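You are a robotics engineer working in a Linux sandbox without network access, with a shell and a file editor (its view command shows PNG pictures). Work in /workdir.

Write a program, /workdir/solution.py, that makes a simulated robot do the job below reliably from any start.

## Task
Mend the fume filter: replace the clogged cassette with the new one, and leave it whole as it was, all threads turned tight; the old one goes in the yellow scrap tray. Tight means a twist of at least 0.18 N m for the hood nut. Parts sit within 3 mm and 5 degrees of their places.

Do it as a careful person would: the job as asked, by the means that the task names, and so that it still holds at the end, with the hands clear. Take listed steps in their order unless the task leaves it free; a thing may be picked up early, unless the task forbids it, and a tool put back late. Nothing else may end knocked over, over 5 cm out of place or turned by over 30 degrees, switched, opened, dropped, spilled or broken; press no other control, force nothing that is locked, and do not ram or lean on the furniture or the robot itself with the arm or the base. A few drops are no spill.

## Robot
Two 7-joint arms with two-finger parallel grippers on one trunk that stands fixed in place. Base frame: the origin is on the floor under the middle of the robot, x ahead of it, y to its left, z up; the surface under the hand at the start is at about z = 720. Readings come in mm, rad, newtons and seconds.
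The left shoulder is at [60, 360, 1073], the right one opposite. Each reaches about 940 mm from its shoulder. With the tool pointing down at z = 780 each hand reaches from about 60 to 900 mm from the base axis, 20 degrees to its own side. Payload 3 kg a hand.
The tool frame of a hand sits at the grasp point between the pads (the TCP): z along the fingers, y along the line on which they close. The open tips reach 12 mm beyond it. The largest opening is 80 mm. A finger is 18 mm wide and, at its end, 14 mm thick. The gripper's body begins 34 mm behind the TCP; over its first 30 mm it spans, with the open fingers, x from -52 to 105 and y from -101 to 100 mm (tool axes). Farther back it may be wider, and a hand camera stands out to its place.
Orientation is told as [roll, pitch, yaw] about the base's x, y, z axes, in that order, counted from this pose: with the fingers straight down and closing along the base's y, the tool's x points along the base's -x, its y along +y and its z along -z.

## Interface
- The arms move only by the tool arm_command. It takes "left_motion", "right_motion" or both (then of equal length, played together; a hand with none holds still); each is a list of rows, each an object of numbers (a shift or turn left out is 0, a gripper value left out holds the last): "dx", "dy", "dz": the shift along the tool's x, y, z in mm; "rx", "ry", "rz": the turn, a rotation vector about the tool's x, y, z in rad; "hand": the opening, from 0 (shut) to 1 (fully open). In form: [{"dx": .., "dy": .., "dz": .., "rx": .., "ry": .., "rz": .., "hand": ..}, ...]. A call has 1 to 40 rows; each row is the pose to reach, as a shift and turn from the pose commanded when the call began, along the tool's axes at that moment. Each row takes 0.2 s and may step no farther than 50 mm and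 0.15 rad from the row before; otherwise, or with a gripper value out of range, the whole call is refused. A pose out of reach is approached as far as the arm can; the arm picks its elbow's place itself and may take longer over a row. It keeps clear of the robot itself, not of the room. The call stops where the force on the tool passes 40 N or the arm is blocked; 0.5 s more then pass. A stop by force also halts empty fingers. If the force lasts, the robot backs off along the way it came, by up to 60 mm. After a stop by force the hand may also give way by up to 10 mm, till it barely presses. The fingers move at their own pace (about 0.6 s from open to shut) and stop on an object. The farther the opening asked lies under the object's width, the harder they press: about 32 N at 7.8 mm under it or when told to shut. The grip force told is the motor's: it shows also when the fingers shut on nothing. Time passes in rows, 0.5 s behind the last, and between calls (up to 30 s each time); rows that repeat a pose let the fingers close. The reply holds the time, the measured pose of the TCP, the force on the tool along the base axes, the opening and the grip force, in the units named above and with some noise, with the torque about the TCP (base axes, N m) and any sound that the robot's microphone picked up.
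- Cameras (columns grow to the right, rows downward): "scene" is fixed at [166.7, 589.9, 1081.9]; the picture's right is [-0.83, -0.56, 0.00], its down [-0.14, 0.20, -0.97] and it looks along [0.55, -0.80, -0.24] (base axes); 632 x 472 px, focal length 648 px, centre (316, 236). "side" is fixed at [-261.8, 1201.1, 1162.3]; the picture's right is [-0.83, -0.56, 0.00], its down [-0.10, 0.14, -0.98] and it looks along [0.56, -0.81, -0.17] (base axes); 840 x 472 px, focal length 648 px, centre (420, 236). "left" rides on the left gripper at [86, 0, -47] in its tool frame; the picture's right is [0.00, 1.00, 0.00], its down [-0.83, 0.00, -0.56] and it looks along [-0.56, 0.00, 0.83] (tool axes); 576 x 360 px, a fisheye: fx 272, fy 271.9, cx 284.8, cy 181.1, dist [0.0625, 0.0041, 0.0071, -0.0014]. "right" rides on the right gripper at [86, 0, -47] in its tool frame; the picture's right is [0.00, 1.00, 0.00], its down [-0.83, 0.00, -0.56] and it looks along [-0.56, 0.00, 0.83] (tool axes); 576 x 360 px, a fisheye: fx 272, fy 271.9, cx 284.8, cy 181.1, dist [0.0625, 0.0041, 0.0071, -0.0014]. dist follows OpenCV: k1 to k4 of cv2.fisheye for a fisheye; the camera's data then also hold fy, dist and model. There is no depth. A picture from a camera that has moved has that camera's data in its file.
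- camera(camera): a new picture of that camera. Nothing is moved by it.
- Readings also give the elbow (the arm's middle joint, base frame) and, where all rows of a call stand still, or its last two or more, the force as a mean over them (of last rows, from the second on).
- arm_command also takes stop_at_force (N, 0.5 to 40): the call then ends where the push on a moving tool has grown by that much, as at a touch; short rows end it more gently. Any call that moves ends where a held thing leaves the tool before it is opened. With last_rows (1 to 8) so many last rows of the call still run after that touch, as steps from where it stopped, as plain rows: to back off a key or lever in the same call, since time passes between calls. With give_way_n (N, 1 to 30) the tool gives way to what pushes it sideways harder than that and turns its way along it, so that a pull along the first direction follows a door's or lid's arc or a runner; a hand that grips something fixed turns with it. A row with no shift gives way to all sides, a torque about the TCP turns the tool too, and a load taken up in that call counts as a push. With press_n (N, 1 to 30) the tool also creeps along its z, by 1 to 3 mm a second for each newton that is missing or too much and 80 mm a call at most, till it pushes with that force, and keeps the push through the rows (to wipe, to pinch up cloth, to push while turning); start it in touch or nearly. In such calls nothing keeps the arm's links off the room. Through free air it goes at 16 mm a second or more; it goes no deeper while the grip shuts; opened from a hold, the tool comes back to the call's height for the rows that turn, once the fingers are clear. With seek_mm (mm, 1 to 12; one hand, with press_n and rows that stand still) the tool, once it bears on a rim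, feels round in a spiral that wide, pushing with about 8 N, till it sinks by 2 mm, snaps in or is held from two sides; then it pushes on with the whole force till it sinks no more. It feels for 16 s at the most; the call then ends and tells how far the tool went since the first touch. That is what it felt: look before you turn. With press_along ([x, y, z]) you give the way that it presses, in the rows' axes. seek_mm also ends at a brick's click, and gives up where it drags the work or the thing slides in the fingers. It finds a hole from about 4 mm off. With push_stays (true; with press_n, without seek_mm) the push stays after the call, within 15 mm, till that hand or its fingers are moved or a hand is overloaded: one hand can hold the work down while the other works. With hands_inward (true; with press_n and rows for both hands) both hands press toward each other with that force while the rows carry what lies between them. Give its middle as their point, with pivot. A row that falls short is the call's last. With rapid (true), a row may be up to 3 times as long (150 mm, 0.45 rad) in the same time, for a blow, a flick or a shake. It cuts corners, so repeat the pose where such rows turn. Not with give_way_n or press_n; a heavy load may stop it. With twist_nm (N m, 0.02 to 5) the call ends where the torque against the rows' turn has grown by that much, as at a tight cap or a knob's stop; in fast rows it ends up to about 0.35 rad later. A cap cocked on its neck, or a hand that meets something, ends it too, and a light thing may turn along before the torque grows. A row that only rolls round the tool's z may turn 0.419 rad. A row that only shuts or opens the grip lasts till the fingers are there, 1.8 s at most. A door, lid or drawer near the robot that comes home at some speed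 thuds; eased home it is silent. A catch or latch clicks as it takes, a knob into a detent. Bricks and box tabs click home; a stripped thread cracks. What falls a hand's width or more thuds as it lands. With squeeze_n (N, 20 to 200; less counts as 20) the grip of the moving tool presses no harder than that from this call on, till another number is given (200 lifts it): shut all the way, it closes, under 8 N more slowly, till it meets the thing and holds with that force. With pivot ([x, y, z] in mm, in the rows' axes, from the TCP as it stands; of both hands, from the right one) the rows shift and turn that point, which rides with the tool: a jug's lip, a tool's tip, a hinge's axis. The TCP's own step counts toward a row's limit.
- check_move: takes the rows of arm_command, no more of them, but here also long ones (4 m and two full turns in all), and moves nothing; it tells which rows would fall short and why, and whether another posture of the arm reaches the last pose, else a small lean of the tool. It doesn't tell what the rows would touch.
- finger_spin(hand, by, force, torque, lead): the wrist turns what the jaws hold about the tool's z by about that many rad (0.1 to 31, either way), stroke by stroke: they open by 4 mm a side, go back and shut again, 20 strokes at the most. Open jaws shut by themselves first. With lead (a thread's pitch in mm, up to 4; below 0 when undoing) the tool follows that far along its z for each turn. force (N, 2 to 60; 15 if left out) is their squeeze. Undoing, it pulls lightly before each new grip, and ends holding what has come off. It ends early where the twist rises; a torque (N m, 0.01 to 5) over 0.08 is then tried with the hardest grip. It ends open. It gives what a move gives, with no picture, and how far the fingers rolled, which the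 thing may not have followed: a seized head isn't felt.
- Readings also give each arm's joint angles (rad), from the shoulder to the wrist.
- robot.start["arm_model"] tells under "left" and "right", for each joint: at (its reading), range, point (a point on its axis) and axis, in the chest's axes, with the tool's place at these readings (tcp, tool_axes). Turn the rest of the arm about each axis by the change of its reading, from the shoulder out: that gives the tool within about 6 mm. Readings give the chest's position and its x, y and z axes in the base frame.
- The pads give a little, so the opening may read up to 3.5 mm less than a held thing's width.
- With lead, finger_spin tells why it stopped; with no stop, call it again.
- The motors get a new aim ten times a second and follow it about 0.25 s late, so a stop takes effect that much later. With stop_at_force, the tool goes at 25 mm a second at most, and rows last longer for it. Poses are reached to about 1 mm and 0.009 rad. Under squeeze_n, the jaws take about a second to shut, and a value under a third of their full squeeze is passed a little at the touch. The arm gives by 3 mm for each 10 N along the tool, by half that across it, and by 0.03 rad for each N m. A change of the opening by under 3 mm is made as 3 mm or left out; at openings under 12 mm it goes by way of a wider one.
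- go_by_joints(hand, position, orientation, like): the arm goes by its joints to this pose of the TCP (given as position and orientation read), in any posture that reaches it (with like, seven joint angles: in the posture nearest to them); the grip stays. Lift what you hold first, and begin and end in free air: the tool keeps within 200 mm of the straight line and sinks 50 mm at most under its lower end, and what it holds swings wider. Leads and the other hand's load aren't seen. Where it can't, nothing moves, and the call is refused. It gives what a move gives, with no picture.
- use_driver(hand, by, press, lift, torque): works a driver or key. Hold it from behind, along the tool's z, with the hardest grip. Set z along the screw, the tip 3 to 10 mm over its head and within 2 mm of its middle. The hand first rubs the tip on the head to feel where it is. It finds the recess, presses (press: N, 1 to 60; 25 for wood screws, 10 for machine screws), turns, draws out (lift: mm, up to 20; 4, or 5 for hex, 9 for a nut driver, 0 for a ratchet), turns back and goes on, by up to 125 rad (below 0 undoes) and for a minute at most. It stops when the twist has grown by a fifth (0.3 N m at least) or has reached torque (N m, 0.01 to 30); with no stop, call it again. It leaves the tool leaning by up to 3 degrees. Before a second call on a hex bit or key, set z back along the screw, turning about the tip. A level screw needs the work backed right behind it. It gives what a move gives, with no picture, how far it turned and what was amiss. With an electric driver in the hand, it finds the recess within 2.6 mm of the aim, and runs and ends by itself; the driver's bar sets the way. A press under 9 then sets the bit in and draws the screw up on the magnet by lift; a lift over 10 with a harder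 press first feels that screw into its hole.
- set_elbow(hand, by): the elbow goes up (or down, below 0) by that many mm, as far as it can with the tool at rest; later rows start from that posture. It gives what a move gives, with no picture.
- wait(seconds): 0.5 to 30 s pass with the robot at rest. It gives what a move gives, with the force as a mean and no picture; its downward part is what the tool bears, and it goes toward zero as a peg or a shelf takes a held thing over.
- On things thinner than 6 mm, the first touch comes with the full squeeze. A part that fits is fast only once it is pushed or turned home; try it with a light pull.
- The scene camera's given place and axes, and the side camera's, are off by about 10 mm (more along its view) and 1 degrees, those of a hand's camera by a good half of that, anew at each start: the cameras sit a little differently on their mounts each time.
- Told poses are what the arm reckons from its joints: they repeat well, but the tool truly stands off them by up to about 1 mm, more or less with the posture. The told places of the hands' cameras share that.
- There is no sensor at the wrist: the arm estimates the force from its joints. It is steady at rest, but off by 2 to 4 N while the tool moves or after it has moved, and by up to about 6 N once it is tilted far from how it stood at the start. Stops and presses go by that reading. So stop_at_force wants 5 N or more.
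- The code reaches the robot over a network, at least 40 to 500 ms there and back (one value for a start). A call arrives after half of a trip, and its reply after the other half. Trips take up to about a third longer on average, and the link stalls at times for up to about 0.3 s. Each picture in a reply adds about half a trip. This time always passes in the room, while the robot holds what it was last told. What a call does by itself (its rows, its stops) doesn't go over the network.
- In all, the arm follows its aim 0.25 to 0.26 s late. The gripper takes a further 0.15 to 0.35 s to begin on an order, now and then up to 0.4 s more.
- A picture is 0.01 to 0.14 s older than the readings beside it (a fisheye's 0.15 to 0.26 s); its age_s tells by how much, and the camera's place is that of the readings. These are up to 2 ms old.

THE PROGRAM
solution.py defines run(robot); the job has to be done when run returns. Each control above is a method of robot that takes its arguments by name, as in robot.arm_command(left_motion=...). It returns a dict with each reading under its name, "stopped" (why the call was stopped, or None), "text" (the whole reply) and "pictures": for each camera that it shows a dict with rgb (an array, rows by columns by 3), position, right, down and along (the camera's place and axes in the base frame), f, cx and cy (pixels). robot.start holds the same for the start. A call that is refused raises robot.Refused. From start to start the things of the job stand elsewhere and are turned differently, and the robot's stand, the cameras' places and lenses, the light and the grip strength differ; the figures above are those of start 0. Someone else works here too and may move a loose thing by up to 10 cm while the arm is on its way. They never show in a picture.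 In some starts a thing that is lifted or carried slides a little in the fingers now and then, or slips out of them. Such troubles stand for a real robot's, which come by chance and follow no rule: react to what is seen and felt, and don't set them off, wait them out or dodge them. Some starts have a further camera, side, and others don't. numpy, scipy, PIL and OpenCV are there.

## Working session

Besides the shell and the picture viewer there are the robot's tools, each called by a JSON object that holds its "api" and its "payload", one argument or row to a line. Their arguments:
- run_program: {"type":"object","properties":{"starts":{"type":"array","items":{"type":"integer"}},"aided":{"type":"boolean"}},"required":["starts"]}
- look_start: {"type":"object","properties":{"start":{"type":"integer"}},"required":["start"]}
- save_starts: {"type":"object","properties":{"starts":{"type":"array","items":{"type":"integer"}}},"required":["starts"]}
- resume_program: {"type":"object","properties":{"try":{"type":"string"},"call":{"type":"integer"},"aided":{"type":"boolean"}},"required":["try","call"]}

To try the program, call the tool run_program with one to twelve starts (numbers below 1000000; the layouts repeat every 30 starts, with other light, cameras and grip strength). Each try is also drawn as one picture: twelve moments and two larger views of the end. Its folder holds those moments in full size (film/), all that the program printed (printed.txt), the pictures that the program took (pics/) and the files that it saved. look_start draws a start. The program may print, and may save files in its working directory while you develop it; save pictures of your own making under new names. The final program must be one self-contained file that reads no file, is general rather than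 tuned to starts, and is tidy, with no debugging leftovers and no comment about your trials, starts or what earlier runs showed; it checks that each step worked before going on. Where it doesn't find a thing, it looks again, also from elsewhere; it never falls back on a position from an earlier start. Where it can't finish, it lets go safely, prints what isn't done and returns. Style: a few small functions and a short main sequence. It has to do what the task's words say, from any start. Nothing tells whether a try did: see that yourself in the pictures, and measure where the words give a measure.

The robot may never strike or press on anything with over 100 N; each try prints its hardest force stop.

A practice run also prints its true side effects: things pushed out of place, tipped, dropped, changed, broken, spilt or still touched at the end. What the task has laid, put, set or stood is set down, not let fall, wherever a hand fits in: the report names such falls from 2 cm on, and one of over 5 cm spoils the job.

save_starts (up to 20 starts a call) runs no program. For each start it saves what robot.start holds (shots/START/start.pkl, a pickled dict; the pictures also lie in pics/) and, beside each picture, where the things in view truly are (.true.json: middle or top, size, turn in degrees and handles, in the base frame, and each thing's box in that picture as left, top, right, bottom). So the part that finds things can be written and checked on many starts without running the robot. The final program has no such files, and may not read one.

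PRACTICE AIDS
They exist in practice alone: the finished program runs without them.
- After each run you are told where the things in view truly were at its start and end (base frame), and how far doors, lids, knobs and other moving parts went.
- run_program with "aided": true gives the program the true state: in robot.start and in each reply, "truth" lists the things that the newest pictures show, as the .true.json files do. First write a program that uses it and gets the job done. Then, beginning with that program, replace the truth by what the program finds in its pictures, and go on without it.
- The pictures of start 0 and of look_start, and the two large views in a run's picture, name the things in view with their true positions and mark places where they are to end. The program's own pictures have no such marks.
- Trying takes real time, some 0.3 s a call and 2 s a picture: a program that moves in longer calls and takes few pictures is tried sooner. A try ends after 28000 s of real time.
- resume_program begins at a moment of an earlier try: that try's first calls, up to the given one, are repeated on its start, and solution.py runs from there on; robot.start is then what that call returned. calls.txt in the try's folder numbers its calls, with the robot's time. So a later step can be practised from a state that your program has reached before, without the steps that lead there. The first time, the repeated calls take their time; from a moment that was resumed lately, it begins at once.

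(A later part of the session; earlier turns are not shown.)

{"api": "run_program", "payload": {
  "starts": [26,8,20,6,0,17],
  "aided": true
}}

```text
start 26: the program ran to its end; ended at 1625 s after 442 calls; force stops 2, the hardest at 53 N; side effects: none; picture: runs/016_start26/film.png
truly, at the start (base frame, mm): carbon cassette middle [825.0, 170.0, 780.0], turned -90.0 degrees; new cassette middle [710.0, 334.0, 730.0], turned -151.0 degrees; fleece cassette middle [825.0, 170.0, 820.0], turned -90.0 degrees; inlet hood middle [825.0, 170.0, 847.0], turned -90.0 degrees; hood nut middle [825.0, 236.0, 845.0], turned -90.0 degrees; hood nut middle [825.0, 104.0, 845.0], turned -90.0 degrees; clogged cassette middle [825.0, 170.0, 800.0], turned -90.0 degrees; yellow scrap tray top [740.0, -68.0, 724.0], turned -114.0 degrees; yellow scrap tray middle [740.0, -68.0, 732.0], turned -114.0 degrees; vacuum former sheet frame middle [755.0, -530.0, 1023.0], slid to 190.0 (shut 0.0, open 190.0); whale rib middle [724.0, 558.0, 750.0], turned -90.0 degrees; whale rib middle [725.0, 594.0, 770.0], turned -90.0 degrees
truly, at the end (base frame, mm): carbon cassette middle [825.0, 169.0, 780.0], turned -90.0 degrees; new cassette middle [824.0, 170.0, 800.0], turned -90.0 degrees; fleece cassette middle [825.0, 170.0, 820.0], turned -90.0 degrees; inlet hood middle [826.0, 170.0, 847.0], turned -90.0 degrees; hood nut middle [825.0, 236.0, 845.0], turned -143.0 degrees; hood nut middle [825.0, 104.0, 845.0], turned -130.0 degrees; clogged cassette middle [739.0, -68.0, 734.0], turned -113.0 degrees; yellow scrap tray top [740.0, -68.0, 724.0], turned -114.0 degrees; vacuum former sheet frame middle [755.0, -530.0, 1023.0], slid to 190.0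 (shut 0.0, open 190.0)
truly, parts that move: vacuum former sheet frame slides from 0 (shut) to 190 (open) mm: 190 at the start, 190 to 190 on the way, 190 at the end
Trying again: the left hand did not get where it was sent.
Trying again: the left hand did not get where it was sent.
Trying again: the left hand did not get where it was sent.
Trying again: the fingers missed the hood nut.
Trying again: turning a hood nut failed (the force on the tool passed its limit at 53 N (the readings are from after the stop); the commanded pose is now the measured one).
Trying again: turning a hood nut failed (the force on the tool passed its limit at 40 N (the readings are from after the stop); the commanded pose is now the measured one).
Trying again: the hood nut is not on its seat.
Trying again: turning a hood nut failed (the jaws are shut, and hold nothing).
Trying again: the hood nut is not on its seat.
Trying again: the left hand did not get where it was sent.
Trying again: the hood nut is not on its seat.
Trying again: the left hand did not get where it was sent.
Stopped: no try with the hood nut worked. Not done: g hood nut, g hood nut

start 8: the program ran to its end; ended at 1681 s after 449 calls; force stops 0; side effects: none; picture: runs/016_start8/film.png
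truly, at the start (base frame, mm): carbon cassette middle [775.0, 20.0, 780.0], turned -90.0 degrees; new cassette middle [792.0, 314.0, 730.0], turned 88.0 degrees; fleece cassette middle [775.0, 20.0, 820.0], turned -90.0 degrees; inlet hood middle [775.0, 20.0, 847.0], turned -90.0 degrees; hood nut middle [775.0, 86.0, 845.0], turned -90.0 degrees; hood nut middle [775.0, -46.0, 845.0], turned -90.0 degrees; clogged cassette middle [775.0, 20.0, 800.0], turned -90.0 degrees; yellow scrap tray top [653.0, -206.0, 724.0], turned -108.0 degrees; whale rib middle [674.0, 408.0, 750.0], turned -90.0 degrees; whale rib middle [675.0, 444.0, 770.0], turned -90.0 degrees; vacuum former sheet frame middle [705.0, -680.0, 1023.0], slid to 190.0 (shut 0.0, open 190.0); whale rib middle [675.0, 480.0, 757.0], turned -90.0 degrees; yellow scrap tray middle [653.0, -206.0, 732.0], turned -108.0 degrees; leaflet middle [961.0, 300.0, 853.0], turned 90.0 degrees; rib comb middle [675.0, 480.0, 729.0], turned -90.0 degrees; whale rib middle [675.0, 516.0, 743.0], turned -90.0 degrees
truly, at the end (base frame, mm): carbon cassette middle [775.0, 20.0, 780.0], turned -90.0 degrees; new cassette middle [775.0, 21.0, 800.0], turned 90.0 degrees; fleece cassette middle [775.0, 20.0, 820.0], turned -90.0 degrees; inlet hood middle [775.0, 19.0, 847.0], turned -90.0 degrees; hood nut middle [775.0, 86.0, 845.0], turned -129.0 degrees; hood nut middle [775.0, -46.0, 845.0], turned -129.0 degrees; clogged cassette middle [651.0, -207.0, 734.0], turned -108.0 degrees; yellow scrap tray top [653.0, -206.0, 724.0], turned -108.0 degrees
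truly, parts that move: vacuum former sheet frame slides from 0 (shut) to 190 (open) mm: 190 at the start, 190 to 190 on the way, 190 at the end
Trying again: the fleece cassette has moved.
Trying again: the hood nut is not on its seat.
Trying again: the hood nut is not on its seat.
Trying again: the hood nut is not on its seat.
Trying again: the hood nut is not on its seat.
Trying again: the hood nut is not on its seat.
Trying again: the hood nut is not on its seat.
Trying again: the hood nut is not on its seat.

start 20: the program ran to its end; ended at 590 s after 124 calls; force stops 9, the hardest at 86 N; side effects: ff hood is still touched; picture: runs/016_start20/film.png
truly, at the start (base frame, mm): carbon cassette middle [775.0, -30.0, 780.0], turned -90.0 degrees; new cassette middle [734.0, 196.0, 730.0], turned 168.0 degrees; fleece cassette middle [775.0, -30.0, 820.0], turned -90.0 degrees; inlet hood middle [775.0, -30.0, 847.0], turned -90.0 degrees; hood nut middle [775.0, 36.0, 845.0], turned -90.0 degrees; hood nut middle [775.0, -96.0, 845.0], turned -90.0 degrees; clogged cassette middle [775.0, -30.0, 800.0], turned -90.0 degrees; yellow scrap tray top [669.0, -174.0, 724.0], turned -70.0 degrees; whale rib middle [675.0, 394.0, 770.0], turned -90.0 degrees; whale rib middle [674.0, 358.0, 750.0], turned -90.0 degrees; whale rib middle [675.0, 430.0, 757.0], turned -90.0 degrees; yellow scrap tray middle [669.0, -174.0, 732.0], turned -70.0 degrees
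truly, at the end (base frame, mm): carbon cassette middle [775.0, -30.0, 780.0], turned -90.0 degrees; new cassette middle [734.0, 196.0, 730.0], turned 168.0 degrees; fleece cassette middle [775.0, -30.0, 820.0], turned -90.0 degrees; inlet hood middle [720.0, -342.0, 857.0], turned -1.0 degrees; hood nut middle [779.0, 119.0, 727.0], turned -120.0 degrees; hood nut middle [780.0, -231.0, 727.0], turned -151.0 degrees; clogged cassette middle [775.0, -30.0, 800.0], turned -90.0 degrees; yellow scrap tray top [669.0, -174.0, 724.0], turned -70.0 degrees; yellow scrap tray middle [669.0, -174.0, 732.0], turned -70.0 degrees; leaflet middle [959.0, -195.0, 853.0], turned -90.0 degrees; vacuum former sheet frame middle [705.0, -730.0, 1023.0], slid to 190.0 (shut 0.0, open 190.0); digit tube middle [1099.0, -170.0, 759.0], turned 125.0 degrees; whale rib middle [675.0, 394.0, 770.0], turned -90.0 degrees
truly, parts that move: vacuum former sheet frame slides from 0 (shut) to 190 (open) mm: 190 at the start, 190 to 190 on the way, 190 at the end
Trying again: the right hand did not get where it was sent.
Trying again: the right hand did not get where it was sent.
Trying again: the right hand did not get where it was sent.
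Trying again: the right hand did not get where it was sent.
Trying again: the right hand did not get where it was sent.
Trying again: the right hand did not get where it was sent.
Trying again: the right hand did not get where it was sent.
Trying again: the right hand did not get where it was sent.
Stopped: no try with the inlet hood worked. Not done: park inlet hood, park fleece cassette, scrap clogged cassette, refit new cassette, refit fleece cassette, refit inlet hood, refit hood nut, refit hood nut, g hood nut, g hood nut, g hood nut
The right hand is not clear: the right hand did not get where it was sent.

start 6: the program ran to its end; ended at 1505 s after 443 calls; force stops 0; side effects: none; picture: runs/016_start6/film.png
truly, at the start (base frame, mm): carbon cassette middle [725.0, 120.0, 780.0], turned -90.0 degrees; new cassette middle [636.0, 427.0, 730.0], turned 8.0 degrees; fleece cassette middle [725.0, 120.0, 820.0], turned -90.0 degrees; inlet hood middle [725.0, 120.0, 847.0], turned -90.0 degrees; hood nut middle [725.0, 186.0, 845.0], turned -90.0 degrees; hood nut middle [725.0, 54.0, 845.0], turned -90.0 degrees; clogged cassette middle [725.0, 120.0, 800.0], turned -90.0 degrees; yellow scrap tray top [675.0, -84.0, 724.0], turned -114.0 degrees; yellow scrap tray middle [675.0, -84.0, 732.0], turned -114.0 degrees; vacuum former sheet frame middle [655.0, -580.0, 1023.0], slid to 190.0 (shut 0.0, open 190.0); leaflet middle [914.0, -38.0, 853.0], turned -89.0 degrees; whale rib middle [624.0, 508.0, 750.0], turned -90.0 degrees
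truly, at the end (base frame, mm): carbon cassette middle [726.0, 119.0, 780.0], turned -90.0 degrees; new cassette middle [726.0, 120.0, 800.0], turned -90.0 degrees; fleece cassette middle [725.0, 121.0, 820.0], turned -90.0 degrees; inlet hood middle [725.0, 120.0, 847.0], turned -90.0 degrees; hood nut middle [725.0, 186.0, 845.0], turned -144.0 degrees; hood nut middle [725.0, 54.0, 845.0], turned -146.0 degrees; clogged cassette middle [676.0, -82.0, 734.0], turned -114.0 degrees; yellow scrap tray top [675.0, -84.0, 724.0], turned -114.0 degrees; vacuum former sheet frame middle [655.0, -580.0, 1023.0], slid to 190.0 (shut 0.0, open 190.0)
truly, parts that move: vacuum former sheet frame slides from 0 (shut) to 190 (open) mm: 190 at the start, 190 to 190 on the way, 190 at the end
Trying again: the hood nut has moved.
Trying again: something is in the way at the hood nut.
Trying again: something is in the way at the hood nut.
Trying again: the hood nut is not on its seat.
Trying again: the hood nut is not on its seat.
Trying again: the hood nut is not on its seat.
Trying again: the hood nut is not on its seat.
Trying again: the hood nut is not on its seat.
Trying again: the hood nut is not on its seat.
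Trying again: the hood nut is not on its seat.
Trying again: the hood nut is not on its seat.
Stopped: no try with the hood nut worked. Not done: g hood nut, g hood nut

start 0: the program ran to its end; ended at 1497 s after 418 calls; force stops 0; side effects: none; picture: runs/016_start0/film.png
truly, at the start (base frame, mm): carbon cassette middle [725.0, -30.0, 780.0], turned -90.0 degrees; new cassette middle [634.0, 123.0, 730.0], turned -175.0 degrees; fleece cassette middle [725.0, -30.0, 820.0], turned -90.0 degrees; inlet hood middle [725.0, -30.0, 847.0], turned -90.0 degrees; hood nut middle [725.0, 36.0, 845.0], turned -90.0 degrees; hood nut middle [725.0, -96.0, 845.0], turned -90.0 degrees; clogged cassette middle [725.0, -30.0, 800.0], turned -90.0 degrees; yellow scrap tray top [700.0, -266.0, 724.0], turned -88.0 degrees; whale rib middle [625.0, 394.0, 770.0], turned -90.0 degrees; whale rib middle [624.0, 358.0, 750.0], turned -90.0 degrees; whale rib middle [625.0, 430.0, 757.0], turned -90.0 degrees; yellow scrap tray middle [700.0, -266.0, 732.0], turned -88.0 degrees; rib comb middle [625.0, 430.0, 729.0], turned -90.0 degrees; whale rib middle [625.0, 466.0, 743.0], turned -90.0 degrees; leaflet middle [911.0, 250.0, 853.0], turned 90.0 degrees; whale rib middle [625.0, 502.0, 766.0], turned -90.0 degrees
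truly, at the end (base frame, mm): carbon cassette middle [725.0, -30.0, 780.0], turned -90.0 degrees; new cassette middle [725.0, -31.0, 800.0], turned 90.0 degrees; fleece cassette middle [725.0, -31.0, 820.0], turned -90.0 degrees; inlet hood middle [725.0, -30.0, 847.0], turned -90.0 degrees; hood nut middle [725.0, 36.0, 845.0], turned -144.0 degrees; hood nut middle [725.0, -96.0, 845.0], turned -157.0 degrees; clogged cassette middle [700.0, -267.0, 734.0], turned -88.0 degrees; yellow scrap tray top [700.0, -266.0, 724.0], turned -88.0 degrees; whale rib middle [625.0, 394.0, 770.0], turned -90.0 degrees; whale rib middle [624.0, 358.0, 750.0], turned -90.0 degrees; whale rib middle [625.0, 430.0, 757.0], turned -90.0 degrees; whale rib middle [625.0, 502.0, 766.0], turned -90.0 degrees; whale rib middle [625.0, 466.0, 743.0], turned -90.0 degrees
Trying again: the hood nut is not on its seat.
Trying again: the hood nut is not on its seat.
Trying again: the hood nut is not on its seat.
Trying again: the hood nut is not on its seat.
Trying again: the hood nut is not on its seat.
Trying again: the hood nut is not on its seat.
Trying again: the hood nut is not on its seat.
Trying again: the hood nut is not on its seat.
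Stopped: no try with the hood nut worked. Not done: g hood nut, g hood nut

start 17: the program ran to its end; ended at 1401 s after 450 calls; force stops 1, the hardest at 40 N; side effects: none; picture: runs/016_start17/film.png
truly, at the start (base frame, mm): carbon cassette middle [775.0, 70.0, 780.0], turned -90.0 degrees; new cassette middle [719.0, 246.0, 730.0], turned -97.0 degrees; fleece cassette middle [775.0, 70.0, 820.0], turned -90.0 degrees; inlet hood middle [775.0, 70.0, 847.0], turned -90.0 degrees; hood nut middle [775.0, 136.0, 845.0], turned -90.0 degrees; hood nut middle [775.0, 4.0, 845.0], turned -90.0 degrees; clogged cassette middle [775.0, 70.0, 800.0], turned -90.0 degrees; yellow scrap tray top [780.0, -156.0, 724.0], turned -85.0 degrees; yellow scrap tray middle [780.0, -156.0, 732.0], turned -85.0 degrees; leaflet middle [965.0, -100.0, 853.0], turned -90.0 degrees; vacuum former sheet frame middle [705.0, -630.0, 1023.0], slid to 190.0 (shut 0.0, open 190.0)
truly, at the end (base frame, mm): carbon cassette middle [775.0, 69.0, 780.0], turned -90.0 degrees; new cassette middle [775.0, 69.0, 800.0], turned -90.0 degrees; fleece cassette middle [775.0, 70.0, 820.0], turned -90.0 degrees; inlet hood middle [776.0, 69.0, 847.0], turned -90.0 degrees; hood nut middle [775.0, 136.0, 845.0], turned 165.0 degrees; hood nut middle [775.0, 4.0, 851.0], turned -174.0 degrees; clogged cassette middle [780.0, -157.0, 734.0], turned -85.0 degrees; yellow scrap tray top [780.0, -156.0, 724.0], turned -85.0 degrees; vacuum former sheet frame middle [705.0, -630.0, 1023.0], slid to 190.0 (shut 0.0, open 190.0)
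truly, parts that move: vacuum former sheet frame slides from 0 (shut) to 190 (open) mm: 190 at the start, 190 to 190 on the way, 190 at the end
Trying again: the hood nut has slid in the fingers.
Trying again: the hood nut is not on its seat.
Trying again: the hood nut is not on its seat.
Trying again: the hood nut is not on its seat.
Trying again: the hood nut is not on its seat.
Trying again: the hood nut is not on its seat.
Trying again: the hood nut is not on its seat.
Trying again: the hood nut is not on its seat.
Trying again: the hood nut is not on its seat.
Stopped: no try with the hood nut worked. Not done: g hood nut, g hood nut, g hood nut
```

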